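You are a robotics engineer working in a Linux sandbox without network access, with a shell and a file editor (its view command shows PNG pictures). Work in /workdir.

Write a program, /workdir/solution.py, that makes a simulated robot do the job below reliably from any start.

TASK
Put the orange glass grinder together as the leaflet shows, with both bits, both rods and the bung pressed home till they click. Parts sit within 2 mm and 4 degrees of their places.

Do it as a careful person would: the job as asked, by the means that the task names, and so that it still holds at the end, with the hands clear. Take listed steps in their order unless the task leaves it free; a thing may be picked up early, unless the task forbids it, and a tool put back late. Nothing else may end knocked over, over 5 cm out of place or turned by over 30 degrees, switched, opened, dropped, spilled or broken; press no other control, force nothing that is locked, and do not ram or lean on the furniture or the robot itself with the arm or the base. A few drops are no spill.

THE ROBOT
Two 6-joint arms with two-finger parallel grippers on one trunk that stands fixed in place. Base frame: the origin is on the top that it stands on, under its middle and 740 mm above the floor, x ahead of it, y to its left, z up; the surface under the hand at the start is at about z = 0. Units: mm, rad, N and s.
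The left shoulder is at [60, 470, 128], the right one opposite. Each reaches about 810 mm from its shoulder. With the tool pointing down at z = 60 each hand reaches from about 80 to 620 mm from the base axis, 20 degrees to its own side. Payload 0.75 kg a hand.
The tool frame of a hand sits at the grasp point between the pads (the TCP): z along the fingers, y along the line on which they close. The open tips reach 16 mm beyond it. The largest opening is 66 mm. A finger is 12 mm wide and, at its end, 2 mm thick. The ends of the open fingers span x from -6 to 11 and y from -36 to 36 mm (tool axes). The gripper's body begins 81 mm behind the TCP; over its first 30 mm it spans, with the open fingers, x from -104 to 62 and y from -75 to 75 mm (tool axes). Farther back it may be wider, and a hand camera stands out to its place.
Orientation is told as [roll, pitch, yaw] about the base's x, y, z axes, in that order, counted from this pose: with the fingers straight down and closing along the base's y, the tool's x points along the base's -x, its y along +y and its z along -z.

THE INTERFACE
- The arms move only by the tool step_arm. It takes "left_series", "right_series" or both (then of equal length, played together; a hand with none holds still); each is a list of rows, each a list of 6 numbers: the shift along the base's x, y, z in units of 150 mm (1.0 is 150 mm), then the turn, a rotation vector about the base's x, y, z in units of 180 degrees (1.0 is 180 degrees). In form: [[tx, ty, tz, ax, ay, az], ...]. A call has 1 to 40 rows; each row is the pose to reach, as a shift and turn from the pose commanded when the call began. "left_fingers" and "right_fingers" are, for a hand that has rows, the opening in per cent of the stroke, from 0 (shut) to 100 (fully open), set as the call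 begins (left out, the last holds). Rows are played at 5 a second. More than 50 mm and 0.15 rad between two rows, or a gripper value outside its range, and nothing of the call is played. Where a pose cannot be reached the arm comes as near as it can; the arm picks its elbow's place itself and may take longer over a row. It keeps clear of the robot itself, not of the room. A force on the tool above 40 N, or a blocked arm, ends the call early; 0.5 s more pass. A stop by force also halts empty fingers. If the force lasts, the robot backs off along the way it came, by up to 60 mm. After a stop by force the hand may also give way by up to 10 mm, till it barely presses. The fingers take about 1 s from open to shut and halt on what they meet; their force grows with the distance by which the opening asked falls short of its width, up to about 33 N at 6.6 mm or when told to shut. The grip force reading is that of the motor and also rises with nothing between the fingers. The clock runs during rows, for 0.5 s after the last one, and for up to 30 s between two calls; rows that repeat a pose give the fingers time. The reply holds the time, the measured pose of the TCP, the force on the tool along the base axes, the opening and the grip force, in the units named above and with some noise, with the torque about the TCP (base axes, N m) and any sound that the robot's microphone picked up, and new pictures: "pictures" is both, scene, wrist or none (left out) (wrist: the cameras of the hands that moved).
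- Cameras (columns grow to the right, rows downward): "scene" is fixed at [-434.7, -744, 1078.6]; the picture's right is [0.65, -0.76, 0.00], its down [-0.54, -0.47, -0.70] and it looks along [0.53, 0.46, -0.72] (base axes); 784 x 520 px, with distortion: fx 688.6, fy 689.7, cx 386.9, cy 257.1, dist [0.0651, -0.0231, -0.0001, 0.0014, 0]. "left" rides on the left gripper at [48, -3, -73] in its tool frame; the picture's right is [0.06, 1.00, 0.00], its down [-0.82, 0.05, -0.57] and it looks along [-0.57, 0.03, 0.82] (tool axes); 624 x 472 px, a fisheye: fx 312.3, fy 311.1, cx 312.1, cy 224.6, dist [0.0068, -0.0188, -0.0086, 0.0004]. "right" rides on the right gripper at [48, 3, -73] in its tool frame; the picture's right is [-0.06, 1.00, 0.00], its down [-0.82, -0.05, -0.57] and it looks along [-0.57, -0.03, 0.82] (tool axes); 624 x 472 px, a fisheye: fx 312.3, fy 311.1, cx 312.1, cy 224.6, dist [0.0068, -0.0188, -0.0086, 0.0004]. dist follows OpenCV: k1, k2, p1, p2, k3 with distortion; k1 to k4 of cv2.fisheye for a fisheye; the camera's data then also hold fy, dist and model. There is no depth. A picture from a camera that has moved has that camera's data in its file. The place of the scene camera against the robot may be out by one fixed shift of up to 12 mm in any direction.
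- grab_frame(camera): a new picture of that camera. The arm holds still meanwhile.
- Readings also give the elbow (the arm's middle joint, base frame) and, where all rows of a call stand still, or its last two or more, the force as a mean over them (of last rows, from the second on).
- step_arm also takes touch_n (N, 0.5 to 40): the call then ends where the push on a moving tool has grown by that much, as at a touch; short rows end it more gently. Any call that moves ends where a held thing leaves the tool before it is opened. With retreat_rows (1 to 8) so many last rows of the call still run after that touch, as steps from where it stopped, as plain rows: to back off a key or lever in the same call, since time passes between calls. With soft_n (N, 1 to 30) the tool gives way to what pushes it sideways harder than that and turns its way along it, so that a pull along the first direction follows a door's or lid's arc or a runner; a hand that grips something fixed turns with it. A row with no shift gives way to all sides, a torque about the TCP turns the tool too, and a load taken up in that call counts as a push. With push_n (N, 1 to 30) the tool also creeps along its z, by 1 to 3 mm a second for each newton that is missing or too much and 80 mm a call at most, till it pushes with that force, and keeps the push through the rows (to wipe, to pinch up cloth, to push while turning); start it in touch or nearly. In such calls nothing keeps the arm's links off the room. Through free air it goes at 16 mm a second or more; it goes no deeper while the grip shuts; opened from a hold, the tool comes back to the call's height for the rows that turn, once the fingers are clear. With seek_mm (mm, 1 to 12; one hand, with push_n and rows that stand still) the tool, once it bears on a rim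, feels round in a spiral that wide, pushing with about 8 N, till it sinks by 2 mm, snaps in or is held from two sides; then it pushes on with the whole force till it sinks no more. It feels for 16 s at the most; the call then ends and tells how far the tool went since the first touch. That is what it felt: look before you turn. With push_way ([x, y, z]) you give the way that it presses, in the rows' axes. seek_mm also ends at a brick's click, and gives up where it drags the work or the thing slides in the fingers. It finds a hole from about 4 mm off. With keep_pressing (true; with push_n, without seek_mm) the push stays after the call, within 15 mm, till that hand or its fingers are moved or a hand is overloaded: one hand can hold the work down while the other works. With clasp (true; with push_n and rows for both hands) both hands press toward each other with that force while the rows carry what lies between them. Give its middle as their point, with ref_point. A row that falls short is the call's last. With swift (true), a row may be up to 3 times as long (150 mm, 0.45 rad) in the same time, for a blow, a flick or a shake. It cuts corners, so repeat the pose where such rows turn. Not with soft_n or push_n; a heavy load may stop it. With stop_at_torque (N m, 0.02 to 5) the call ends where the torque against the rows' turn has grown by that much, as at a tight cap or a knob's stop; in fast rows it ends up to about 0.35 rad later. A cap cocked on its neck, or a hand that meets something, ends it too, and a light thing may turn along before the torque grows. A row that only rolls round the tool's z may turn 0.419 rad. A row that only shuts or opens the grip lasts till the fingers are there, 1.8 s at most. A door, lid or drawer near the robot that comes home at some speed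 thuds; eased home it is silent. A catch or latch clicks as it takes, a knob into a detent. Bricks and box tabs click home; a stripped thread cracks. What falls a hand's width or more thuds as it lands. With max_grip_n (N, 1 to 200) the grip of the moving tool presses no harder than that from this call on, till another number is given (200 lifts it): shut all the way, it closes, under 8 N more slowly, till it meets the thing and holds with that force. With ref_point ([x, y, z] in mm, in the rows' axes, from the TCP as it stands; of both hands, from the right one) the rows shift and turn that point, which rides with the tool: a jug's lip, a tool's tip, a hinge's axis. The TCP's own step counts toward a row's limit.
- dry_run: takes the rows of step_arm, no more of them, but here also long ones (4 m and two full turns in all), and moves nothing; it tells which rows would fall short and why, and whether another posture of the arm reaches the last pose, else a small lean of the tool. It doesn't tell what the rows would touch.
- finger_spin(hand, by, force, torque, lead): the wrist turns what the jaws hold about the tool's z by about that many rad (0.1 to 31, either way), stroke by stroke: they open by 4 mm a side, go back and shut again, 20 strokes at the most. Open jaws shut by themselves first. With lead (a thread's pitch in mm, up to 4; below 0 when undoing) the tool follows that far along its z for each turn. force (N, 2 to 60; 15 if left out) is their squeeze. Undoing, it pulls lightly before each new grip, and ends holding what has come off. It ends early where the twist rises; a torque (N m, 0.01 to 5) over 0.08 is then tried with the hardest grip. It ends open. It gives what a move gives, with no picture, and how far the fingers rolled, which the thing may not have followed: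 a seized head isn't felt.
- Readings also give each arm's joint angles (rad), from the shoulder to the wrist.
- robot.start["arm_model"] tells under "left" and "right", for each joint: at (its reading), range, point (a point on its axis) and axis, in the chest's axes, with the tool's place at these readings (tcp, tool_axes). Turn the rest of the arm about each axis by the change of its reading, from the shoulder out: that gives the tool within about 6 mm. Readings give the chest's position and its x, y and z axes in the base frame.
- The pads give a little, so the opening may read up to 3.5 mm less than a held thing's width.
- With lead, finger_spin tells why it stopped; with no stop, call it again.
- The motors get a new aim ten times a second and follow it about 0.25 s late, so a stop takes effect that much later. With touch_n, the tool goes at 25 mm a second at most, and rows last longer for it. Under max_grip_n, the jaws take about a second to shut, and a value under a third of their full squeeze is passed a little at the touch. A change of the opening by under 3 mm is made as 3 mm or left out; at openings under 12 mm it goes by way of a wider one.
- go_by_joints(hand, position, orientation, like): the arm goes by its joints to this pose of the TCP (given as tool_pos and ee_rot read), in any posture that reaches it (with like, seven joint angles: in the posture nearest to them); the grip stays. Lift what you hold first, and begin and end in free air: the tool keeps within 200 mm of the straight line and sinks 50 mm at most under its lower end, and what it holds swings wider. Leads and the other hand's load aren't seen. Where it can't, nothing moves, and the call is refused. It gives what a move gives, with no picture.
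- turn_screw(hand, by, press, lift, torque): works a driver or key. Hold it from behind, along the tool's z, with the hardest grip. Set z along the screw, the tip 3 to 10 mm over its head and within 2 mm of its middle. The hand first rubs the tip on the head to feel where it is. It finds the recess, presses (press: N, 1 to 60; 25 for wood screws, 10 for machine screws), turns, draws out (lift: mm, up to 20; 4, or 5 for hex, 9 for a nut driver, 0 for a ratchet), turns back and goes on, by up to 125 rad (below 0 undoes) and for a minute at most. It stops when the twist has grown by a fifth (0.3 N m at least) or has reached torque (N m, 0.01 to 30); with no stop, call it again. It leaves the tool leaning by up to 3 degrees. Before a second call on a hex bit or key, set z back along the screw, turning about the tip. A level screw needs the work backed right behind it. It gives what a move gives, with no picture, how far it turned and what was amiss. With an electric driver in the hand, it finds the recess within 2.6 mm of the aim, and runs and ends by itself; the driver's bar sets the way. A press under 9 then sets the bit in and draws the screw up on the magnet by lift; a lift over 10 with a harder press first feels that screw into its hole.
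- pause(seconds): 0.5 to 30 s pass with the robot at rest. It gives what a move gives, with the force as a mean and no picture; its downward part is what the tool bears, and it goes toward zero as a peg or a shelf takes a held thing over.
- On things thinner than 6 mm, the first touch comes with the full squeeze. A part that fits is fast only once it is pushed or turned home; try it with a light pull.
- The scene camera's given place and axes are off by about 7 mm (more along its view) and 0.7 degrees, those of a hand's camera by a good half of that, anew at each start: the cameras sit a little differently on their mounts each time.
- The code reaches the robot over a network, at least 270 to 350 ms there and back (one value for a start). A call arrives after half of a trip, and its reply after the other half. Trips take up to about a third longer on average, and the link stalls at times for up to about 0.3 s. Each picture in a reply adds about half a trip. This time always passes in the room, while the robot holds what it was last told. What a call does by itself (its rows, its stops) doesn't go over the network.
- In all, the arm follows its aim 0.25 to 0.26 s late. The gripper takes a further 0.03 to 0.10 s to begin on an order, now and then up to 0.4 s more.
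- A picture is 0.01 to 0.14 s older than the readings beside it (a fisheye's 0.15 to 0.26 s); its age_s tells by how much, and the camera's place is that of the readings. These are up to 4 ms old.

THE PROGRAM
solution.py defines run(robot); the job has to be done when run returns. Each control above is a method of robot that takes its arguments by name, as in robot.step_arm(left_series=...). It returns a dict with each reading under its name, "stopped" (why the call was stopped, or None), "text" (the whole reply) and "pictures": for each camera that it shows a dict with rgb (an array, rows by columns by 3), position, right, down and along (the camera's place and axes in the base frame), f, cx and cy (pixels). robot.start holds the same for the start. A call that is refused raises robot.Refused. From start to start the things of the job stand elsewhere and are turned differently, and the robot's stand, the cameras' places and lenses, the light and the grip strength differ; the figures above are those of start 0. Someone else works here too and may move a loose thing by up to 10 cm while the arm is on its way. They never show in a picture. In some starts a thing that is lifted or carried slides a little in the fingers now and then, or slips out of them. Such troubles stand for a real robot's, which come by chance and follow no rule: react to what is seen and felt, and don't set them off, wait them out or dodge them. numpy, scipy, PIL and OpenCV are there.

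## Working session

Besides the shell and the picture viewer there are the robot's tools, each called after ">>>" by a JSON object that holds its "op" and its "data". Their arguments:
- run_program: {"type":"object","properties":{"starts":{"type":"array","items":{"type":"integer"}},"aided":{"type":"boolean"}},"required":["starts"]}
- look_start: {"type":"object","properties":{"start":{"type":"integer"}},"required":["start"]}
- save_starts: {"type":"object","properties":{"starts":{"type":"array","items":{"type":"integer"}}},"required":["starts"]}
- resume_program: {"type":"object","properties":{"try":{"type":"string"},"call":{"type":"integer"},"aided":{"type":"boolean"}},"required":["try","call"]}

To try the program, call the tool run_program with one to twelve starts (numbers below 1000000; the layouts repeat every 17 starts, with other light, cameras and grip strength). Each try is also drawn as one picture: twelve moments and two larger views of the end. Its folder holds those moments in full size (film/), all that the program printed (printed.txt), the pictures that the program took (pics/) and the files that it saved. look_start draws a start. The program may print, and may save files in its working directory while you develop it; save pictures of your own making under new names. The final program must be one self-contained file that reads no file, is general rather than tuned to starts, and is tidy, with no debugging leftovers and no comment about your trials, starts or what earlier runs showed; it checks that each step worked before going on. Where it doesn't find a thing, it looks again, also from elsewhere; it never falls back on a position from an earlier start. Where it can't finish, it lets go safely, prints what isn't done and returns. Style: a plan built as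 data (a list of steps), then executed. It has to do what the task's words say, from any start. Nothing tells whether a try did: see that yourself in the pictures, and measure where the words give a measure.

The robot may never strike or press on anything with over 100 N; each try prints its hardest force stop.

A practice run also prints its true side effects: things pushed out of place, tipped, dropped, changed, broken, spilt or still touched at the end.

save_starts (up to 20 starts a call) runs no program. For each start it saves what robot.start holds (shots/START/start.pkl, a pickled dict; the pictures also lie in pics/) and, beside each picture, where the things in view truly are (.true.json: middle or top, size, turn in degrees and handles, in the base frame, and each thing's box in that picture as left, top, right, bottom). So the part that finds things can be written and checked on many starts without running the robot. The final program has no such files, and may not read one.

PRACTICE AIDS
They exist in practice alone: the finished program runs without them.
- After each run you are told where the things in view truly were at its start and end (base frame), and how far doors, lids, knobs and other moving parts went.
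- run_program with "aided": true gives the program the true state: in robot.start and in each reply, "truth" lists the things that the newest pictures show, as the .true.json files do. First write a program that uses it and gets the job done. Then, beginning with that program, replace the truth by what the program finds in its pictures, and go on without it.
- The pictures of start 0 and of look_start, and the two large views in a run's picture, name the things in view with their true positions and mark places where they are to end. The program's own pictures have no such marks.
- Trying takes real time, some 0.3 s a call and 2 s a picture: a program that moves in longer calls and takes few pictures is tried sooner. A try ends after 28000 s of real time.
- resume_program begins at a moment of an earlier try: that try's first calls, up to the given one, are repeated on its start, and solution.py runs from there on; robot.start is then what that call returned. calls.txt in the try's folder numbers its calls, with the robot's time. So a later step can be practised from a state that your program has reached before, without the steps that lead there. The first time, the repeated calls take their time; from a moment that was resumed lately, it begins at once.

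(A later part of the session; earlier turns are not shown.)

```bash
cd /workdir/dev; cat p00_head.py p10_shape.py p15_parts.py
```

```text
import collections
import functools
import itertools
import re

import cv2
import numpy as np
from scipy.ndimage import gaussian_filter1d
from scipy.spatial.transform import Rotation

DEG = np.pi / 180
EX, EY, EZ = np.eye(3)
HANDS = ("left", "right")


# ------------------------------------------------------------------ geometry

def turn(vector):
    """Rotation matrix of a rotation vector."""
    return cv2.Rodrigues(np.asarray(vector, float))[0]


def frame(position=(0, 0, 0), rotation=None):
    T = np.eye(4)
    T[:3, 3] = position
    if rotation is not None:
        T[:3, :3] = rotation
    return T


def inverse(T):
    return frame(-T[:3, :3].T @ T[:3, 3], T[:3, :3].T)


def apply(T, points):
    return np.asarray(points, float) @ T[:3, :3].T + T[:3, 3]


def nudge(T, d):
    """T shifted by d[:3] and turned by d[3:], both in its own axes."""
    return T @ frame(d[:3], turn(d[3:]))


def offset(A, B):
    """The d for which nudge(A, d) is B."""
    T = inverse(A) @ B
    return np.r_[T[:3, 3], Rotation.from_matrix(T[:3, :3]).as_rotvec()]


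def skew(v):
    return np.array([[0, -v[2], v[1]], [v[2], 0, -v[0]], [-v[1], v[0], 0.0]])


def riding(T):
    """Matrix that turns a nudge of a frame into the nudge of a frame riding on it at T."""
    R = T[:3, :3].T
    return np.block([[R, -R @ skew(T[:3, 3])], [np.zeros((3, 3)), R]])


def unit(v):
    v = np.asarray(v, float)
    return v / np.maximum(np.linalg.norm(v, axis=-1, keepdims=True), 1e-12)


def angle_between(a, b):
    return float(np.arccos(np.clip(unit(a) @ unit(b), -1, 1)))


def spread(*sigmas):
    """Covariance of a pose from three sigmas in mm and three in degrees."""
    return np.diag(np.square(np.array(sigmas) * [1, 1, 1, DEG, DEG, DEG]))


# ------------------------------------------------------------------ shapes

# Colours of lit tops, by what factors they may look darker or lighter, and how much their tint varies.
COLOURS = dict(table=(75, 114, 110, 0.4, 1.5, 1), orange=(166, 90, 52, 0.35, 1.5, 1), white=(160, 160, 145, 0.48, 1.8, 1),
               black=(30, 31, 29, 0.0, 2.67, 1), grey=(100, 100, 90, 0.5, 2.5, 1), grit=(115, 120, 105, 0.3, 2.1, 1.1),
               red=(124, 36, 29, 0.3, 1.7, 1.6), yellow=(161, 145, 47, 0.35, 1.6, 1.1), brass=(130, 103, 38, 0.45, 2, 1.6),
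               olive=(52, 60, 22, 0.5, 2.6, 1.6), steel=(85, 90, 82, 0.4, 2.2, 1.2), wood=(136, 116, 82, 0.45, 1.6, 1),
               hole=(21, 20, 12, 0.0, 2.5, 2.5))
NAMES, DARK = list(COLOURS), 15.0
TONES = np.log(np.array([c[:3] for c in COLOURS.values()]) + DARK)
SHINY = np.isin(NAMES, ["olive", "steel", "grit"])


class Shape:
    """A rigid thing made of boxes and upright cylinders, with sample points on its edges."""

    def __init__(self, pitch):
        self.pitch, self.period = pitch, 0
        self.boxes, self.posts, self.limbs, self.panes = [], [], [], []
        self.points, self.tangents, self.inward = np.zeros((3, 0, 3))
        self.trust = np.zeros(0)

    def edge(self, points, tangents, trust, inward=(0, 0, 0)):
        self.points = np.vstack([self.points, points])
        self.tangents = np.vstack([self.tangents, np.broadcast_to(tangents, points.shape)])
        self.inward = np.vstack([self.inward, np.broadcast_to(inward, points.shape)])
        self.trust = np.r_[self.trust, np.broadcast_to(trust, len(points))]

    def stations(self, length):
        n = max(1, int(length / self.pitch + 0.43))
        return (np.arange(n) + 0.5) / n

    def line(self, a, b, trust=1.0):
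        a, b = np.array(a, float), np.array(b, float)
        self.edge(a + np.outer(self.stations(np.linalg.norm(b - a)), b - a), unit(b - a), trust)

    def ring(self, x, y, z, r, trust=1.0):
        a = 2 * np.pi * self.stations(2 * np.pi * r * max(1, self.pitch / 1.5))
        c, s = np.cos(a), np.sin(a)
        self.edge(np.c_[x + r * c, y + r * s, z + 0 * a], np.c_[-s, c, 0 * a], trust)

    def box(self, xs, ys, zs, colour, trust=1.0, foot=0.0):
        xs, ys = sorted(xs), sorted(ys)
        self.boxes.append(np.r_[xs[0], ys[0], zs[0], xs[1], ys[1], zs[1], NAMES.index(colour)])
        corners = [(xs[0], ys[0]), (xs[1], ys[0]), (xs[1], ys[1]), (xs[0], ys[1])]
        for a, b in zip(corners, corners[1:] + corners[:1]):
            if trust:
                self.line(a + (zs[1],), b + (zs[1],), trust)
                self.line(a + (zs[0],), a + (zs[1],), trust)
            if foot:
                self.line(a + (zs[0],), b + (zs[0],), foot)

    def post(self, x, y, r, zs, colour, trust=1.0, foot=0.0, side=None):
        self.posts.append(np.r_[x, y, r, zs, NAMES.index(colour)])
        side = trust if side is None else side
        if trust:
            self.ring(x, y, zs[1], r, trust)
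        if foot:
            self.ring(x, y, zs[0], r, foot)
        if side:
            for s in self.stations((zs[1] - zs[0]) * max(1, self.pitch / 1.5)):
                self.limbs.append((x, y, zs[0] + s * (zs[1] - zs[0]), r, side))

    def hole(self, x, y, r, z, trust=1.0):
        self.post(x, y, r, (z - 0.3, z + 0.01), "hole", trust, side=0)

    def spot(self, x, y, z, half, trust):
        """A dark square printed on a light top."""
        for way in (EX, EY, -EX, -EY):
            self.edge(np.array([[x, y, z]]) + half * way, np.cross(EZ, way), trust, -way)

    def loaded(self, load):
        """This shape together with others, given as (shape, shift) pairs."""
        whole = Shape(self.pitch)
        for shape, (x, y, z) in [(self, (0, 0, 0))] + load:
            whole.boxes += [b + [x, y, z, x, y, z, 0] for b in shape.boxes]
            whole.posts += [p + [x, y, 0, z, z, 0] for p in shape.posts]
            whole.limbs += [np.add(limb, [x, y, z, 0, 0]) for limb in shape.limbs]
            whole.edge(shape.points + (x, y, z), shape.tangents, shape.trust, shape.inward)
        return whole if load else self

    def samples(self, eye):
        """Edge points as seen from eye: places, tangents, the way into printed squares, weights."""
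        points, tangents, inward, trust = [self.points], [self.tangents], [self.inward], [self.trust]
        if self.limbs:
            limbs = np.array(self.limbs)
            to_eye = eye[:2] - limbs[:, :2]
            ratio = limbs[:, 3] / np.maximum(np.linalg.norm(to_eye, axis=1), 1e-6)
            for sign in (1, -1):
                a = np.arctan2(to_eye[:, 1], to_eye[:, 0]) + sign * np.arccos(np.minimum(ratio, 1))
                points.append(limbs[:, :3] + limbs[:, 3:4] * np.c_[np.cos(a), np.sin(a), 0 * a])
                tangents.append(np.tile(EZ, (len(a), 1)))
                inward.append(np.zeros((len(a), 3)))
                trust.append(limbs[:, 4] * (ratio < 0.6))
        return [np.concatenate(v) for v in (points, tangents, inward, trust)]

    def bounds(self):
        """The lowest and the highest corner of a box round the thing."""
        corners = [b[i:i + 3] for b in self.boxes + self.panes for i in (0, 3)]
        corners += [np.r_[p[:2] + sign * p[2], p[4 if sign > 0 else 3]] for p in self.posts for sign in (-1, 1)]
        return np.min(corners or self.points, 0), np.max(corners or self.points, 0)

    def distance(self, points):
        """How far the points lie outside the thing."""
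        best = np.full(len(points), np.inf)
        gaps = [np.maximum(b[:3] - points, points - b[3:6]) for b in self.boxes + self.panes]
        gaps += [np.c_[np.hypot(*(points[:, :2] - p[:2]).T) - p[2], np.maximum(p[3] - points[:, 2], points[:, 2] - p[4])]
                 for p in self.posts]
        for gap in gaps:
            best = np.minimum(best, np.linalg.norm(np.maximum(gap, 0), axis=1) + np.minimum(gap.max(1), 0))
        return best

    def cast(self, eye, rays, shrink=0.0):
        """First hits of rays from eye: distances, normals, colour numbers."""
        n = len(rays)
        rays = np.where(np.abs(rays) < 1e-9, 1e-9, rays)
        best, normal, colour = np.full(n, np.inf), np.zeros((n, 3)), np.zeros(n, int)
        for b in self.boxes:
            t0, t1 = (b[:3] + shrink - eye) / rays, (b[3:6] - shrink - eye) / rays
            near = np.minimum(t0, t1)
            t = near.max(1)
            hit = (t < np.maximum(t0, t1).min(1)) & (t > 0) & (t < best)
            best[hit], colour[hit] = t[hit], b[6]
            normal[hit] = -np.sign(rays[hit]) * (near[hit] == t[hit, None])
        flat = np.sum(rays[:, :2] ** 2, 1)
        for p in self.posts:
            o = eye[:2] - p[:2]
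            mid = -(rays[:, :2] @ o) / flat
            square = mid ** 2 - (o @ o - (p[2] - shrink) ** 2) / flat
            half = np.sqrt(np.maximum(square, 0))
            t0, t1 = (p[3] + shrink - eye[2]) / rays[:, 2], (p[4] - shrink - eye[2]) / rays[:, 2]
            t = np.maximum(mid - half, np.minimum(t0, t1))
            hit = (square > 0) & (t < np.minimum(mid + half, np.maximum(t0, t1))) & (t > 0) & (t < best)
            best[hit], colour[hit] = t[hit], p[5]
            wall = np.c_[(o + t[hit, None] * rays[hit, :2]) / p[2], np.zeros(hit.sum())]
            normal[hit] = np.where((t == mid - half)[hit, None], wall, -np.sign(rays[hit, 2:]) * EZ)
        return best, normal, colour


def cast_all(bodies, rays, shrink=0.0):
    """First hits of camera rays on (shape, pose in the camera) pairs; a miss has the table's colour."""
    n = len(rays)
    best, normal, colour = np.full(n, np.inf), np.zeros((n, 3)), np.zeros(n, int)
    for shape, T in bodies:
        low, high = shape.bounds
        middle = apply(T, (low + high) / 2)
        near = np.flatnonzero(middle @ middle - np.maximum(rays @ middle, 0) ** 2 < np.sum((high - low + 2 - 2 * shrink) ** 2) / 4)
        if len(near):
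            t, normals, colours = shape.cast(inverse(T)[:3, 3], rays[near] @ T[:3, :3], shrink)
            hit = t < best[near]
            best[near[hit]], normal[near[hit]], colour[near[hit]] = t[hit], normals[hit] @ T[:3, :3].T, colours[hit]
    return best, normal, colour


# ------------------------------------------------------------------ the things of the job

TOP, STAND_TOP = 72.0, 18.0  # heights of the motor base's top and of the stand
LEDGE, PLATE = 19.0, 6.6  # height of the pan's ledges, thickness of the grid
SHAFT, SOCKET_X, SOCKET_Y = (0, 5), 60, 78


def base_shape():
    s = Shape(4.0)
    s.box((-84.7, 84.7), (-94.8, 94.8), (5, TOP), "orange", foot=0.3)
    for k in (1, -1):
        s.box((k * 69, k * 75.8), (-30, 0), (TOP, TOP + 5.9), "orange", foot=0.5)
        s.box((-15, 15), (k * 69 - 15, k * 75.8 - 15), (TOP, TOP + 5.9), "orange", foot=0.5)
        s.hole(k * SOCKET_X, SOCKET_Y, 5.65, TOP)
    s.post(*SHAFT, 5.95, (TOP, TOP + 21.5), "steel", foot=0.5)
    s.post(*SHAFT, 4, (TOP, TOP + 52.5), "steel", trust=0.3, side=1)
    return s


def pan_shape():
    s = Shape(3.0)
    s.box((-67.9, 67.9), (-67.9, 67.9), (0, 3.6), "black", trust=0, foot=0.3)
    for k in (1, -1):
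        s.box((k * 65.15, k * 67.9), (-67.9, 67.9), (0, 25.3), "black")
        s.box((-67.9, 67.9), (k * 65.15, k * 67.9), (0, 25.3), "black")
        s.box((k * 59.3, k * 65.15), (-65.15, 65.15), (3.6, LEDGE - 0.5), "black", foot=0.5)
        s.line((-65, k * 65.15, 3.6), (65, k * 65.15, 3.6), 0.5)
    s.post(0, 20, 9.4, (3.6, 16), "black", foot=0.5)
    s.hole(0, 20, 7.1, 16)
    return s


def grid_shape():
    s = Shape(3.0)
    s.box((-64.2, 64.2), (-64.2, 9.4), (0, PLATE), "white", foot=0.3)
    s.box((-64.2, 64.2), (44.6, 64.2), (0, PLATE), "white", foot=0.3)
    for k in (1, -1):
        s.box((k * 10.6, k * 64.2), (9.4, 30.4), (0, PLATE), "white", foot=0.3)
        s.box((k * 13.6, k * 64.2), (30.4, 44.6), (0, PLATE), "white", foot=0.3)
        s.box((k * 59.6, k * 62.8), (-44.8, 44.8), (PLATE, 22.5), "white")
    s.hole(36, -40, 5.95, PLATE)
    s.period = 9
    for i, j in itertools.product(range(-6, 7), repeat=2):
        if not (abs(i) <= 1 <= j <= 5 or abs(i) == 2 and 3 <= j <= 5 or 3 <= i <= 5 and -5 <= j <= -4):
            s.spot(s.period * i, s.period * j, PLATE + 0.18, 2.95, 0.5)
    return s


def sponge_shape():
    s = Shape(1.5)
    s.box((-12, 12), (-5.2, 5.2), (0, 46), "yellow", trust=0.5, foot=0.5)
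    s.box((-13, 13), (-6.5, 6.5), (1.5, 44.5), "yellow", foot=1)
    return s


def bung_shape():
    s = Shape(1.5)
    s.post(0, 0, 4.2, (0, 1.2), "red", trust=0, foot=0.3)
    s.post(0, 0, 5.4, (1.2, 7), "red", trust=0, foot=0.5, side=0.5)
    s.post(0, 0, 11, (7, 17.4), "red", foot=1)
    s.post(0, 0, 9.7, (17.4, 19), "red", trust=0.5, side=0)
    return s


def large_bit_shape():
    s = Shape(1.5)
    s.post(0, 0, 9.45, (0, 2), "olive", trust=0.3, foot=1, side=1)
    s.post(0, 0, 9.45, (2, 16.8), "grit")
    s.post(0, 0, 9.45, (16.8, 22), "olive")
    s.post(0, 0, 4.3, (-0.01, 22.01), "hole", foot=1, side=0)
    return s


def small_bit_shape():
    s = Shape(1.5)
    s.post(0, 0, 7.05, (0, 14), "olive", foot=1)
    s.post(0, 0, 4.3, (-0.01, 1), "hole", trust=0, foot=1)
    s.post(0, 0, 2.9, (15.9, 28.6), "grit", foot=0.5)
    return s


def rod_shape():
    s = Shape(1.5)
    s.post(0, 0, 5, (1.5, 14), "steel", trust=0, foot=0.3, side=1)
    s.post(0, 0, 3.5, (0, 1.5), "steel", trust=0, foot=0.3)
    s.post(0, 0, 7.95, (14, 24), "black", foot=1)
    s.post(0, 0, 4.97, (24, 71.5), "steel", trust=0, foot=0.5, side=1)
    s.post(0, 0, 3.3, (71.5, 75), "steel", trust=0.5, side=0)
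    return s


def shield_shape():
    s = Shape(2.0)
    for k in (1, -1):
        s.post(k * SOCKET_X, 0, 8.8, (0, 32), "black", foot=1)
        s.hole(k * SOCKET_X, 0, 5.6, 32, trust=0.3)
    s.box((-51.9, 51.9), (-2.5, 2.5), (95, 102), "black", foot=1)
    s.panes.append(np.array([-52, -2, 0, 52, 2, 96]))
    return s


def stand_shape():
    s = Shape(3.0)
    s.box((-169.6, 169.6), (-29.8, 29.8), (0, STAND_TOP - 0.4), "wood", foot=0.3)
    for x in (40, 90, 140):
        s.hole(x, 0, 5.9, STAND_TOP - 0.3)
    for x in (-140, -20):
        s.post(x, 0, 4.5, (STAND_TOP, 32), "wood", trust=0.3)
    return s


def leaflet_shape():
    """The sheet and its prop, in the axes of the leaning sheet."""
    s = Shape(8.0)
    s.box((-210, 210), (-0.5, 0), (0, 297), "white", trust=0)
    s.line((-210, -0.5, 0), (210, -0.5, 0))
    for x in (-210, 210):
        s.line((x, -0.5, 0), (x, -0.5, 110))
    s.box((71.5, 132), (-0.6, -0.5), (10.5, 77.5), "orange", trust=1, foot=1)
    s.box((78, 126), (-0.7, -0.6), (14, 62), "grey", trust=0)
    s.panes.append(np.array([-210, 0, -90, 210, 170, 297]))
    return s


def fixed_shape():
    """The robot's mast and the feet of its arms."""
    s = Shape(50)
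    s.post(0, 0, 60, (0, 70), "black", trust=0)
    s.post(0, 0, 40, (0, 1000), "black", trust=0)
    for side in (1, -1):
        s.post(60, side * 470, 115, (0, 30), "black", trust=0)
        s.post(60, side * 470, 86, (0, 190), "black", trust=0)
    return s


def resting(shape, axis, angle):
    """The pose in which the shape lies on a level top when tipped by that many degrees."""
    R = turn(axis * angle * DEG)
    return frame((0, 0, -min(shape.points @ R[2])), R)


class Kind:
    """What is known of a thing: its shape, its telling colours, how often it repeats round its
    axis (0 if round), and the ways in which it can lie besides standing upright."""

    def __init__(self, shape, colours, repeats, tipped=(), upright=np.eye(4)):
        self.shape, self.colours, self.repeats = shape, colours, repeats
        self.rests = [upright] + [resting(shape, axis, angle) for axis, angle in tipped]
        self.middle, self.size = np.mean(shape.bounds, 0), np.ptp(shape.bounds, axis=0)


YELLOWS = ["yellow", "brass", "olive"]
ROD = Kind(rod_shape(), ["steel", "black"], 0, [(EX, 93.5)])
KINDS = {
    "base": Kind(base_shape(), ["orange"], 1),
    "stand": Kind(stand_shape(), ["wood"], 1),
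    "pan": Kind(pan_shape(), ["black"], 1),
    "grid": Kind(grid_shape(), ["white"], 1),
    "leaflet": Kind(leaflet_shape(), ["white"], 1, upright=frame((0, 0, 10), turn(-31 * DEG * EX))),
    "shield": Kind(shield_shape(), ["black"], 2, [(EX, 94)]),
    "sponge": Kind(sponge_shape(), YELLOWS, 2, [(EX, 90), (EY, 90)]),
    "large bit": Kind(large_bit_shape(), YELLOWS, 0, [(EX, 90), (EX, 180)]),
    "small bit": Kind(small_bit_shape(), YELLOWS, 0, [(EX, 90)]),
    "bung": Kind(bung_shape(), ["red"], 0, [(EX, 46), (EX, 90), (EX, 180)]),
    "first rod": ROD,
    "second rod": ROD,
}
ON_STAND = {"first rod": (90, 0, 4), "second rod": (40, 0, 4), "shield": (-80, 0, STAND_TOP)}
FIXED = fixed_shape()
```

```bash
cd /workdir/dev; cat p20_picture.py
```

```text
# ------------------------------------------------------------------ pictures


class Picture:
    """One picture of a fisheye camera with its lens; `clear` marks the pixels that show the room."""

    def __init__(self, data, gain=1.0):
        self.rgb, self.maps = (np.asarray(data["rgb"]) * np.float32(gain)).astype(np.float32), {}
        self.focal, self.centre = np.array([data["f"], data["fy"]]), np.array([data["cx"], data["cy"]])
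        self.dist, self.up = data["dist"], np.array([data[axis][2] for axis in ("right", "down", "along")])
        v, u = np.indices(self.rgb.shape[:2])
        self.clear = np.pad(np.hypot(u - self.centre[0], v - self.centre[1])[3:-3, 3:-3] < 0.98 * self.focal[0], 3).astype(np.uint8)

    def bend(self, t):
        k, s = self.dist, t * t
        return t * (1 + s * (k[0] + s * (k[1] + s * (k[2] + s * k[3]))))

    def project(self, P):
        r = np.maximum(np.hypot(P[..., 0], P[..., 1]), 1e-9)
        return P[..., :2] * (self.bend(np.minimum(np.arctan2(r, P[..., 2]), 1.5)) / r)[..., None] * self.focal + self.centre

    def rays(self, pixels):
        m = (np.asarray(pixels, float) - self.centre) / self.focal
        r = np.maximum(np.linalg.norm(m, axis=-1, keepdims=True), 1e-9)
        t = np.minimum(r, 1.4)
        for _ in range(6):
            t = np.minimum(t + r - self.bend(t), 1.5)
        return np.concatenate([m / r * np.sin(t), np.cos(t)], -1)

    def lit(self, colours, normals):
        """The colours that faces with these normals show: brass looks olive unless it faces up."""
        return np.where((colours == NAMES.index("olive")) & (normals @ self.up > 0.6), NAMES.index("brass"), colours)

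    def cells(self, pixels):
        rows, columns = self.clear.shape
        return np.clip(pixels[..., 1] + 0.5, 0, rows - 1).astype(int), np.clip(pixels[..., 0] + 0.5, 0, columns - 1).astype(int)

    def shows(self, pixels):
        return self.clear[self.cells(pixels)] > 0

    def likeness(self, colour):
        """How much each pixel looks like that colour, from 0 to 1."""
        if colour not in self.maps:
            *rgb, darkest, lightest, play = COLOURS[colour]
            seen = cv2.GaussianBlur(self.rgb, (3, 3), 0.7)
            level = np.clip(seen @ np.ones(3, np.float32) / sum(rgb), darkest, lightest)
            miss = np.log((seen + DARK) / (level[..., None] * np.float32(rgb) + DARK))
            redder, yellower = 1 / 0.15 / play, 1 / 0.2 / play
            miss = np.square(miss @ np.float32([[redder, 0, 2], [-redder, yellower, 2], [0, -yellower, 2]])) @ np.ones(3, np.float32)
            self.maps[colour] = 1 / (1 + miss ** 2)
        return self.maps[colour]

    def colours(self, pixels):
        pixels = pixels.astype(np.float32)
        return cv2.remap(self.rgb, pixels[..., 0], pixels[..., 1], cv2.INTER_CUBIC, borderMode=cv2.BORDER_REPLICATE)


class Outline:
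    """The edges of a body that a picture should show, and the edges found near them.

    Away from the bare table, a crease or a shiny face may show with any contrast; in a hand,
    either side of an edge may lie in shadow.
    """

    WEIGH = np.eye(3) - 0.4 / 3

    def __init__(self, picture, shape, T, others, parent):
        self.picture = picture
        points, tangents, inward, trust = shape.samples(inverse(T)[:3, 3])
        P = apply(T, points)
        pixels = picture.project(P)
        along = (picture.project(P + 0.1 * tangents @ T[:3, :3].T) - pixels) / 0.1
        normals = unit(along) @ np.array([[0, 1], [-1, 0]])
        index = np.flatnonzero((trust > 0) & picture.shows(pixels))
        bodies = [(shape, T)] + others
        depth = cast_all(bodies, unit(P[index]), 0.2)[0]
        index = index[depth > np.linalg.norm(P[index], axis=1) - 0.3]
        sides = []
        for sign in (-1, 1):
            t, normal, colour = cast_all(bodies, picture.rays(pixels[index] + sign * 1.3 * normals[index]))
            shade = np.where(np.isinf(t), 0, np.log(0.6 + 0.4 * np.clip(normal @ picture.up, -0.3, 1)))
            sides.append((np.minimum(t, 1e4), TONES[picture.lit(colour, normal)] + shade[:, None], colour))
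        change = sides[1][1] - sides[0][1]
        into = picture.project(P[index] + inward[index] @ T[:3, :3].T) - pixels[index]
        into = np.sum(into * normals[index], 1)
        printed = np.any(inward[index] != 0, axis=1)
        change[printed] = np.outer(np.sign(into[printed]), TONES[NAMES.index("grey")] - TONES[NAMES.index("white")])
        change = change @ self.WEIGH
        size = np.linalg.norm(change, axis=1)
        apart = np.abs(sides[1][0] - sides[0][0]) > 0.03 * sides[0][0]
        keep = np.where(printed, np.abs(into) > 0.6, (size > 0.08) | apart)
        self.index = index = index[keep]
        self.points, self.normals, self.pixels = points[index], normals[index], pixels[index]
        shadows = np.outer(~printed, (0, -0.35, 0.35) if parent in HANDS else (0,))
        self.ways = unit(change[:, None] + shadows[..., None])[keep] * (size[keep] > 0.08)[:, None, None]
        self.size = size[keep]
        unsure = ((sides[0][2] == sides[1][2]) & ~printed | SHINY[sides[0][2]] | SHINY[sides[1][2]]) & (parent is not None)
        self.least = np.where((unsure | (size <= 0.08))[keep], 0.6, 0.25)[:, None]
        length = np.linalg.norm(along[index], axis=1) * min(shape.pitch, 3.0)
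        self.weight = trust[index] * np.minimum(1, length / 4) * np.clip(self.size / 0.4, 0.3, 1)
        self.slopes = self.derivative(T)

    def derivative(self, T):
        """Pixels that each point moves across its edge for a nudge of the body."""
        P = apply(T, self.points)
        moves = [self.picture.project(P + 0.05 * T[:3, k]) - self.picture.project(P - 0.05 * T[:3, k]) for k in range(3)]
        shift = np.stack([np.sum(m * self.normals, 1) for m in moves], 1) / 0.1
        return np.c_[shift, np.cross(self.points, shift)]

    def search(self, reach, count=4):
        """Keeps the best edges within reach pixels of each point: their offsets and strengths."""
        steps = np.arange(-np.ceil(reach) - 3, np.ceil(reach) + 3.1, 0.5)
        spots = self.pixels[:, None] + steps[:, None] * self.normals[:, None]
        along = (self.normals @ np.array([[0, -1], [1, 0]]))[:, None]
        profile = sum(self.picture.colours(spots + k * along) for k in (-1.1, 0, 1.1)) / 3
        slope = gaussian_filter1d(profile, 1.3, axis=1, order=1) * 2
        level = np.maximum(gaussian_filter1d(profile, 4, axis=1), 0) + DARK
        relative = (slope / level) @ self.WEIGH
        signed = np.einsum("nsc,nkc->nsk", relative, self.ways).max(2)
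        whole = np.linalg.norm(relative, axis=2)
        strength = np.maximum(signed, 0) / np.maximum(whole, 1e-6)
        strength = self.least + (1 - self.least) * strength ** 2
        strength *= whole ** 2 / (whole ** 2 + (0.025 + 0.04 * self.size[:, None]) ** 2)
        sharp = np.linalg.norm(gaussian_filter1d((np.maximum(profile, 0) / 100) ** 2, 1.3, axis=1, order=1), axis=2)
        a, b, c = sharp[:, :-2], sharp[:, 1:-1], sharp[:, 2:]
        peak = (b > a) & (b >= c) & self.picture.shows(spots[:, 1:-1]) & (np.abs(steps[1:-1]) <= reach)
        where = steps[1:-1] + 0.25 * (a - c) / np.minimum(a - 2 * b + c, -1e-9)
        strength = strength[:, 1:-1] * peak
        best = np.argsort(-strength, axis=1)[:, :count]
        self.found = np.take_along_axis(where, best, 1)
        self.strength = np.take_along_axis(strength, best, 1)

    def match(self, moved, sigma):
        """For points moved by so many pixels: the gap to the best edge, and how well it agrees."""
        gaps = self.found - moved[..., None]
        merit = self.strength * np.exp(-0.5 * (gaps / sigma) ** 2)
        best = merit.argmax(-1)[..., None]
        return np.take_along_axis(gaps, best, -1)[..., 0], np.take_along_axis(merit, best, -1)[..., 0]


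class Fit:
    """A body's pose in the camera, fitted to a picture from a guess with that covariance.

    `info` and `pull` are the normal equations of the picture alone, for a nudge of `pose`;
    `score` is the share of the expected edges that was found, `support` their amount, and
    `merit` that amount less something for those that are missing.
    """

    NOISE = 0.55

    def __init__(self, picture, shape, guess, covariance, others=(), parent=None, slack=None, seed=0):
        self.pose, self.score, self.support, self.merit = guess, 0.0, 0.0, 0.0
        self.info, self.pull = np.zeros((6, 6)), np.zeros(6)
        prior = np.linalg.inv(covariance)
        for stage, sigma in enumerate((1.6, 1.1, 0.7, 0.6)):
            self.outline = o = Outline(picture, shape, self.pose, list(others), parent)
            if o.weight.sum() < 4:
                return
            d = np.zeros(6)
            if stage == 0:
                if slack:
                    covariance = np.linalg.inv(prior + o.slopes.T @ o.slopes / (len(o.slopes) * slack ** 2) * 3)
                doubt = np.sqrt(np.percentile(np.einsum("ni,ij,nj->n", o.slopes, covariance, o.slopes), 85))
                o.search(np.clip(3 * doubt, 4, 45), 4 if doubt < 4 else 7)
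                d = self.explore(o, covariance, doubt, np.random.default_rng(seed))
            else:
                o.search(6 if stage == 1 else 3, 3)
            gone = offset(guess, self.pose)
            for _ in range(6):
                gap, merit = o.match(o.slopes @ d, sigma)
                weighted = o.slopes.T * (o.weight * merit / self.NOISE ** 2)
                self.info, self.pull = weighted @ o.slopes, weighted @ gap
                step = np.linalg.solve(self.info + prior, self.pull - prior @ (gone + d))
                d, self.pull = d + step, self.pull - self.info @ step
            self.pose = nudge(self.pose, d)
        self.each = o.match(o.slopes @ d, 0.9)[1]  #D
        self.support = float(o.weight @ o.match(o.slopes @ d, 0.9)[1])
        self.score, self.merit = self.support / o.weight.sum(), self.support - 0.3 * o.weight.sum()

    @staticmethod
    def explore(o, covariance, doubt, rng):
        """The best nudge among many drawn from the covariance and then drawn closer together."""
        if doubt < 0.8:
            return np.zeros(6)
        pick = rng.permutation(len(o.weight))[:260]
        slopes, weight = o.slopes[pick], o.weight[pick] / o.weight[pick].sum()
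        grid = np.arange(-60, 60.1, 0.5)
        gaps = o.found[pick, None] - grid[:, None]
        root = np.linalg.cholesky(covariance)
        draws = 1.3 * rng.standard_normal((2500 if doubt > 2.5 else 500, 6))
        draws[0] = 0
        sigma, scatter = max(1.5, 0.3 * doubt), 0.5
        for stage in range(7):
            table = np.max(o.strength[pick, None] * np.exp(-0.5 * (gaps / sigma) ** 2), axis=2)
            cells = np.clip(np.rint(draws @ (slopes @ root).T * 2 + 120), 0, 240).astype(int)
            value = table[np.arange(len(pick)), cells] @ weight - 0.002 * np.sum(draws ** 2, 1)
            best = draws[np.argsort(-value)[:max(4, 40 >> stage // 2)]]
            draws = np.vstack([best, np.repeat(best, 800 // len(best), 0)])
            draws[len(best):] += scatter * rng.standard_normal((len(draws) - len(best), 6)) * rng.random((len(draws) - len(best), 1))
            sigma, scatter = max(1.1, 0.75 * sigma), 0.7 * scatter
        return root @ best[0]



class Patch:
    """Points on a body with their colours, and points just beside it that should lack these colours."""

    SPOTS = np.sin(np.random.default_rng(0).uniform(-1.9, 1.9, (420, 3)))

    def __init__(self, picture, shape, T, others=()):
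        self.picture, self.pose = picture, T
        low, high = shape.bounds
        rim = np.clip(0.05 * max(high - low), 2.5, 12)
        rays = unit(apply(T, (low + high) / 2 + self.SPOTS * ((high - low) / 2 + rim)))
        depth, normal, colour = cast_all([(shape, T)], rays)
        beside, colour = np.isinf(depth), picture.lit(colour, normal)
        depth = np.where(beside, cast_all([(shape, T)], rays, -rim)[0], depth)
        behind, _, backdrop = cast_all(others, rays)
        self.own = [NAMES[i] for i in np.unique(colour[~beside]) if np.mean(colour[~beside] == i) > 0.12]
        keep = np.isfinite(depth) & (depth < behind + rim * beside)
        keep &= ~beside | ~np.isin(backdrop, [NAMES.index(c) for c in self.own])
        self.share = np.sum(keep & ~beside) / max(1, np.sum(~beside))
        self.points = apply(inverse(T), rays[keep] * depth[keep, None])
        self.colour = np.where(beside, -1, colour)[keep]
        self.colour[(self.points[:, 2] > 130) & beside[keep]] = -2

    def judge(self, nudges):
        """For each nudge: its merit, how well the colours agree, and the share of the body in view."""
        R = self.pose[:3, :3] @ Rotation.from_rotvec(nudges[:, 3:]).as_matrix()
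        P = self.points @ R.transpose(0, 2, 1) + apply(self.pose, nudges[:, :3])[:, None]
        v, u = self.picture.cells(self.picture.project(P.astype(np.float32)))
        shown, fits = self.picture.clear[v, u], np.zeros(u.shape)
        inside, beside = self.colour >= 0, self.colour == -1
        for i in np.unique(self.colour[inside]):
            fits[:, self.colour == i] = self.picture.likeness(NAMES[i])[v[:, self.colour == i], u[:, self.colour == i]]
        for colour in self.own:
            fits[:, beside] = np.maximum(fits[:, beside], self.picture.likeness(colour)[v[:, beside], u[:, beside]])
        good, bad = (fits * shown) @ inside, (fits * shown) @ beside
        merit = (good - 0.45 * (shown @ inside.astype(float))) / (1 + inside.sum()) - 0.5 * bad / (1 + beside.sum())
        agreement = good / (1 + shown @ inside.astype(float)) * (1 - bad / (1 + shown @ beside.astype(float)))
        return merit, agreement, self.share * (shown @ inside.astype(float)) / (1 + inside.sum())

    def rate(self):
        return [float(v[0]) for v in self.judge(np.zeros((1, 6)))]

    def search(self, covariance, rounds=6):
        """The pose of most merit among many drawn from the covariance and then drawn closer together."""
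        rng, root = np.random.default_rng(0), np.linalg.cholesky(covariance)
        draws, scatter = 1.3 * rng.standard_normal((300, 6)), 0.6
        draws[0] = 0
        for _ in range(rounds):
            value = self.judge(draws @ root.T)[0] - 0.002 * np.sum(draws ** 2, 1)
            best = draws[np.argsort(-value)[:6]]
            draws = np.vstack([best, np.repeat(best, 18, 0) + scatter * rng.standard_normal((108, 6)) * rng.random((108, 1))])
            scatter *= 0.65
        return nudge(self.pose, root @ best[0])
```

```bash
cd /workdir/dev; cat p30_hand.py p40_arm.py p50_belief.py
```

```text
# ------------------------------------------------------------------ the hand as its camera sees it

PAD = frame((2.5, 0, 11))  # the spot between the pads that takes hold of a thing, in the tool
# Corners of a finger in tool axes, y counted from the pad: tip (two), back, far edge, knuckle, root.
TIP_NEAR, TIP_FAR, BACK, FAR = (8.04, 0.24, 17.05), (-2.0, -0.2, 15.86), (15.86, 20.33, -25), (-25.55, 6.46, -48)
KNUCKLE = [(17.5, 26, -35), (28, 24, -48), (25.5, 27, -55), (17, 30, -73), (10, 30, -90), (-35, 6, -85), (-29, 7, -56)]


def finger_points(corners, side, opening):
    return (np.array(corners, float) + [0, opening / 2, 0]) * [1, side, 1]


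def finger_shape(opening):
    shape = Shape(1.0)
    for side in (1, -1):
        for a, b, start, end, n, inward in ((TIP_NEAR, TIP_FAR, 0.2, 0.8, 5, side * EY), (TIP_NEAR, BACK, 0.08, 0.8, 30, -EX),
                                            (TIP_FAR, FAR, 0.04, 0.85, 40, side * EY)):
            a, b = finger_points([a, b], side, opening)
            shape.edge(a + np.outer(np.linspace(start, end, n), b - a), unit(b - a), 1.0, inward)
    return shape


def camera_mount(pictures, side, opening):
    """Where the camera truly sits on the tool, from where its pictures show the fingers."""
    axes = [[0.06 * side, -0.8167, -0.574], [0.9982, 0.049 * side, 0.0344 * side], [0, -0.575, 0.8181]]
    drawn = frame((47.6, -3 * side, -73.1), Rotation.from_matrix(axes).as_matrix())
    fits = [Fit(picture, finger_shape(opening), inverse(drawn), spread(3, 3, 5, 0.25, 0.25, 0.25), seed=seed)
            for picture in pictures for seed in range(3)]
    return inverse(max(fits, key=lambda fit: fit.score).pose)


def mask_fingers(picture, mount, opening):
    """Takes the fingers and the gripper's body out of the picture's clear area."""
    covered = np.zeros_like(picture.clear)
    for side in (1, -1):
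        corners = finger_points([FAR, TIP_FAR, TIP_NEAR, BACK] + KNUCKLE + [FAR], side, opening)
        path = np.concatenate([np.linspace(a, b, 8) for a, b in zip(corners, corners[1:])])
        cv2.fillPoly(covered, [np.rint(picture.project(apply(inverse(mount), path))).astype(np.int32)], 1)
    covered[425:] = 1
    picture.clear[cv2.dilate(covered, cv2.getStructuringElement(cv2.MORPH_ELLIPSE, (7, 7))) > 0] = 0



# ------------------------------------------------------------------ the arms

UPPER_ARM, FOREARM, HAND = np.array([59.55, 0, 300.0]), 300.0, 199.75
TOOL_AXES = np.array([[0, 0, 1], [0, 1, 0], [-1, 0, 0.0]])
LOW = np.array([-3.05, -1.81, -1.33, -3.05, 0.0, -3.05])
HIGH = np.array([3.05, 1.22, 1.53, 3.05, 2.19, 3.05])
MM_PER_RAD = np.array([450, 500, 400, 200, 200, 100.0])
STIFFNESS = np.array([150, 200, 310, 80, 125, 40.0]) * 1000  # N mm / rad
DOWN = np.diag([-1.0, 1, -1])


def about(axis, angles):
    """Rotation matrices about the x, y or z axis (0, 1, 2) for an array of angles."""
    R = np.zeros(np.shape(angles) + (3, 3))
    i, j = (axis + 1) % 3, (axis + 2) % 3
    R[..., axis, axis] = 1
    R[..., i, i] = R[..., j, j] = np.cos(angles)
    R[..., j, i] = np.sin(angles)
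    R[..., i, j] = -np.sin(angles)
    return R


def links(q):
    """Elbow, wrist and tool frame, counted from the shoulder, for one or many sets of joint angles."""
    upper = about(2, q[..., 0]) @ about(1, q[..., 1])
    lower = upper @ about(1, q[..., 2])
    hand = lower @ about(0, q[..., 3]) @ about(1, q[..., 4]) @ about(0, q[..., 5])
    elbow = upper @ UPPER_ARM
    wrist = elbow + FOREARM * lower[..., 0]
    T = np.zeros(q.shape[:-1] + (4, 4))
    T[..., :3, :3], T[..., :3, 3], T[..., 3, 3] = hand @ TOOL_AXES, wrist + HAND * hand[..., 0], 1
    return elbow, wrist, T


def forward(q):
    return links(q)[2]


def backward(T):
    """Joint angles for tool frames counted from the shoulder; out of reach, the arm is stretched."""
    wrist = T[..., :3, 3] - HAND * T[..., :3, 2]
    far, upper = np.linalg.norm(wrist, axis=-1), np.linalg.norm(UPPER_ARM)
    rise = np.arcsin(wrist[..., 2] / far)
    at_shoulder = np.arccos(np.clip((upper ** 2 + far ** 2 - FOREARM ** 2) / (2 * upper * far), -1, 1))
    at_wrist = np.arccos(np.clip((FOREARM ** 2 + far ** 2 - upper ** 2) / (2 * FOREARM * far), -1, 1))
    waist = np.arctan2(wrist[..., 1], wrist[..., 0])
    shoulder = np.arctan2(UPPER_ARM[2], UPPER_ARM[0]) - rise - at_shoulder
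    R = about(1, rise - at_wrist) @ about(2, -waist) @ T[..., :3, :3] @ TOOL_AXES.T
    return np.stack([waist, shoulder, at_wrist - rise - shoulder, np.arctan2(R[..., 1, 0], -R[..., 2, 0]),
                     np.arccos(np.clip(R[..., 0, 0], -1, 1)), np.arctan2(R[..., 0, 1], R[..., 0, 2])], -1)


def jacobian(q):
    """The nudge of the tool for a turn of each joint."""
    T = inverse(forward(q)) @ forward(q + 1e-6 * np.eye(6))
    return np.c_[T[:, :3, 3], T[:, 2, 1], T[:, 0, 2], T[:, 1, 0]].T / 1e-6


def over(waist, reach, height, lean=0):
    """Joint angles with the tool at that reach and height, leaning outward by so many degrees."""
    return backward(frame(rotation=turn(EZ * waist * DEG)) @ frame((reach, 0, height - 128), turn(-EY * lean * DEG) @ DOWN))


def dead_band(q):
    """How far each joint sags from its aim, and by how much more the aim must lead it before it turns."""
    reach = np.hypot(*links(q)[1][:2])
    return np.array([0, 0.053 * reach, 6.5, 0, 0, 0]) * 1e-3, np.array([3, 6 + 0.032 * reach, 3, 3.5, 4.5, 3.5]) * 1e-3


class Arm:
    """One arm in its own joint angles: where they are and what they are told."""

    WORTH_TURNING_BACK = np.array([1, 5, 3, 2, 2, 2]) * 1e-3

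    def __init__(self, robot, name):
        self.robot, self.name = robot, name
        self.side = 1 if name == "left" else -1
        self.shoulder = frame(np.add(robot.start["arm_model"][name]["point"][1], robot.start["chest position"]))
        self.bias, self.heard = np.zeros(6), []
        self.read(robot.start)
        self.lose_aim()

    def read(self, reply):
        self.reply = reply
        rotation = Rotation.from_euler("xyz", reply[self.name + "_ee_rot"]).as_matrix() @ DOWN
        self.joints = backward(inverse(self.shoulder) @ frame(reply[self.name + "_tool_pos"], rotation))
        self.opening = reply[self.name + "_grip_width"]
        self.force = np.array(reply[self.name + "_force"])
        self.heard += re.findall("heard:(.*)", reply.get("text", ""))

    def lose_aim(self):
        """After the robot has moved the aim by itself, it can only be guessed."""
        self.aim, self.aim_known = self.joints - dead_band(self.joints)[0] + self.bias, False

    def regain_aim(self):
        """Sets an unknown aim outright to where the arm stands."""
        if not self.aim_known:
            self.bias = np.zeros(6)
            self.lose_aim()
            T = self.shoulder @ forward(self.aim)
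            try:
                self.read(self.robot.go_by_joints(hand=self.name, position=T[:3, 3].tolist(), like=list(self.reply[self.name + "_joint angles"]),
                                                  orientation=Rotation.from_matrix(T[:3, :3] @ DOWN).as_euler("xyz").tolist()))
                self.aim_known = True
            except self.robot.Refused:
                pass

    def lead(self, path):
        """Aims that take the joints along the path in spite of their friction, and which way each is driven last."""
        aims, anchor, aim, driven = [], self.joints, self.aim, np.zeros(6)
        for q in path:
            sag, play = dead_band(q)
            way = np.sign(q - anchor)
            back = way * (aim - anchor + sag - self.bias) < 0
            moved = np.abs(q - anchor) > np.where(back, self.WORTH_TURNING_BACK, 0.0007)
            aim = np.where(moved, q - sag + self.bias + way * play, aim)
            anchor, driven = np.where(moved, q, anchor), np.where(moved, way, driven)
            aims.append(aim)
        return np.array(aims), driven

    def send(self, aims, opening=None, **options):
        """Plays the aims, with rows put in where they lie too far apart; tells why it stopped early."""
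        rows = [self.aim]
        for aim in aims:
            d = offset(forward(rows[-1]), forward(aim))
            n = int(max(np.linalg.norm(d[:3]) / 46, np.linalg.norm(d[3:]) / 0.14)) + 1
            rows += list(np.linspace(rows[-1], aim, n + 1)[1:])
        rows = np.array(rows[1:])
        if opening is not None:
            options[self.name + "_fingers"] = float(np.clip(opening / 0.66, 0, 100))
        while len(rows):
            start, T = forward(self.aim), forward(rows[:40])
            turns = Rotation.from_matrix(T[:, :3, :3] @ start[:3, :3].T).as_rotvec()
            n = int(np.argmax(np.r_[np.linalg.norm(turns, axis=1), 4] > 2.9))
            series = np.c_[(T[:, :3, 3] - start[:3, 3]) / 150, turns / np.pi][:n]
            self.read(self.robot.step_arm(**{self.name + "_series": series.tolist()}, **options))
            self.aim, rows = rows[n - 1], rows[n:]
            astray = "out of reach" in self.reply["text"] or np.abs(self.aim - self.joints).max() > 0.16
            if self.reply["stopped"] or astray:
                self.lose_aim()
                return self.reply["stopped"] or ("the arm fell short of its way" if astray else None)
        return None

    def follow(self, path, **options):
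        """Moves through free air along the path of joint angles, and learns from where the joints come to rest."""
        before = self.joints
        aims, driven = self.lead(path)
        stopped = self.send(np.vstack([aims, aims[-1], aims[-1]]), **options)
        if not stopped:
            sag, play = dead_band(self.joints)
            miss = self.aim - self.joints + sag - driven * play - self.bias
            turned = (driven != 0) & (np.abs(self.joints - before) > 0.004)
            stuck = (driven != 0) & (miss * driven > 0)
            self.bias += np.where(turned | stuck, [0.4, 0.8, 0.6, 0.4, 0.4, 0.4] * miss, 0)
        return stopped


# ------------------------------------------------------------------ where things are

class Belief:
    """A tree of frames with one joint covariance (a Kalman filter): arms, cameras and things.

    An arm's true tool is its foot, then its joints with their fixed errors, then a small bend
    that changes with posture.
    """

    BEND, PLAY = spread(0.8, 0.8, 0.8, 0.2, 0.2, 0.2), spread(0.55, 0.55, 0.15, 0.1, 0.1, 0.5)

    def __init__(self, arms):
        self.pose, self.parent, self.slot, self.P = {}, {}, {}, np.zeros((0, 0))
        self.errors, self.joints, self.seated, self.scores = {}, {}, {}, {}
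        for arm in arms:
            self.errors[arm.name + " joints"], self.joints[arm.name + " joints"] = np.zeros(6), arm.joints
            self.place(arm.name + " foot", arm.shoulder, None, spread(2, 2, 2, 0.4, 0.4, 0.4))
            self.place(arm.name + " joints", np.eye(4), arm.name + " foot", np.diag(np.square(np.array([1.2, 0.7, 0.7, 3, 1.8, 2]) * DEG)))
            self.place(arm.name, np.eye(4), arm.name + " joints", self.BEND)

    def place(self, name, pose, parent, covariance):
        """Puts a frame at a pose on its parent and forgets what was known of it."""
        if name not in self.slot:
            self.slot[name] = slice(len(self.P), len(self.P) + 6)
            self.P = np.pad(self.P, (0, 6))
        s = self.slot[name]
        self.pose[name], self.parent[name] = pose, parent
        self.P[s], self.P[:, s] = 0, 0
        self.P[s, s] = covariance

    def seat(self, name, pose, parent):
        self.seated[name] = pose, parent
        self.shake()

    def shake(self):
        """Seated parts may have shifted, but only within the play of their seats."""
        for name, seat in self.seated.items():
            self.place(name, *seat, self.PLAY)

    def things(self):
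        return [name for name in KINDS if name in self.pose]

    def riders(self, name):
        """The things that stand on this one, or on those."""
        direct = [rider for rider in self.things() if self.parent[rider] == name]
        return direct + [rider for under in direct for rider in self.riders(under)]

    def loosen(self, name, covariance, axes=None):
        """Allows for an unseen move; the covariance is in the axes of that pose in the frame."""
        A = np.eye(6) if axes is None else riding(inverse(axes))
        self.P[self.slot[name], self.slot[name]] += A @ covariance @ A.T

    def track(self, arm):
        """Takes over the arm's joint readings."""
        key, s = arm.name + " joints", self.slot[arm.name]
        keep = np.exp(-np.linalg.norm(arm.joints - self.joints[key]) / 1.5)
        self.joints[key] = arm.joints
        self.pose[arm.name] = nudge(np.eye(4), keep * offset(np.eye(4), self.pose[arm.name]))
        self.P[s] *= keep
        self.P[:, s] *= keep
        self.P[s, s] += (1.01 - keep ** 2) * self.BEND

    def chain(self, name):
        if name is None:
            return np.eye(4), np.zeros((6, len(self.P)))
        T, J = self.chain(self.parent[name])
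        step, own = self.pose[name], np.eye(6)
        if name in self.errors:
            q = self.joints[name] + self.errors[name]
            step, own = forward(q), jacobian(q)
        J = riding(step) @ J
        J[:, self.slot[name]] += own
        return T @ step, J

    def relation(self, name, seen_from):
        (A, JA), (B, JB) = self.chain(seen_from), self.chain(name)
        T = inverse(A) @ B
        return T, JB - riding(T) @ JA

    def where(self, name, seen_from=None):
        return self.relation(name, seen_from)[0]

    def doubt(self, name, seen_from=None):
        H = self.relation(name, seen_from)[1]
        return H @ self.P @ H.T

    def hang(self, name, parent):
        """From now on the frame rides on another parent."""
        T, H = self.relation(name, parent)
        F = np.eye(len(self.P))
        F[self.slot[name]] = H
        self.pose[name], self.parent[name], self.scores[name], self.P = T, parent, 0, F @ self.P @ F.T

    def observe(self, name, seen_from, pose, info, pull=np.zeros(6), blur=np.zeros((6, 6))):
        """Takes in a measured pose with its normal equations; blur is an error that they leave out."""
        done = np.zeros(len(self.P))
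        for _ in range(2):
            T, H = self.relation(name, seen_from)
            gain = self.P @ H.T @ np.linalg.inv(np.eye(6) + info @ (H @ self.P @ H.T + blur))
            change = gain @ (info @ (offset(T, pose) + H @ done) + pull) - done
            done += change
            for key, s in self.slot.items():
                if key in self.errors:
                    self.errors[key] = self.errors[key] + change[s]
                else:
                    self.pose[key] = nudge(self.pose[key], change[s])
        self.P -= gain @ info @ H @ self.P
        self.P = (self.P + self.P.T) / 2

    def surprise(self, name, seen_from, pose, info, pull, blur):
        """Chi-square of such a measurement against what is believed."""
        T, H = self.relation(name, seen_from)
        noise = np.linalg.inv(info + np.linalg.inv(spread(50, 50, 50, 60, 60, 60)))
        miss = offset(T, pose) + noise @ pull
        return float(miss @ np.linalg.solve(H @ self.P @ H.T + blur + noise, miss))

    def joints_for(self, hand, tools):
        """The joint readings that put the true tool at these poses."""
        return backward(inverse(self.pose[hand + " foot"]) @ tools @ inverse(self.pose[hand])) - self.errors[hand + " joints"]

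    def links_at(self, hand, q):
        """The true elbow, wrist and tool for joint readings."""
        foot = self.pose[hand + " foot"]
        elbow, wrist, T = links(q + self.errors[hand + " joints"])
        return apply(foot, elbow), apply(foot, wrist), foot @ T @ self.pose[hand]
```

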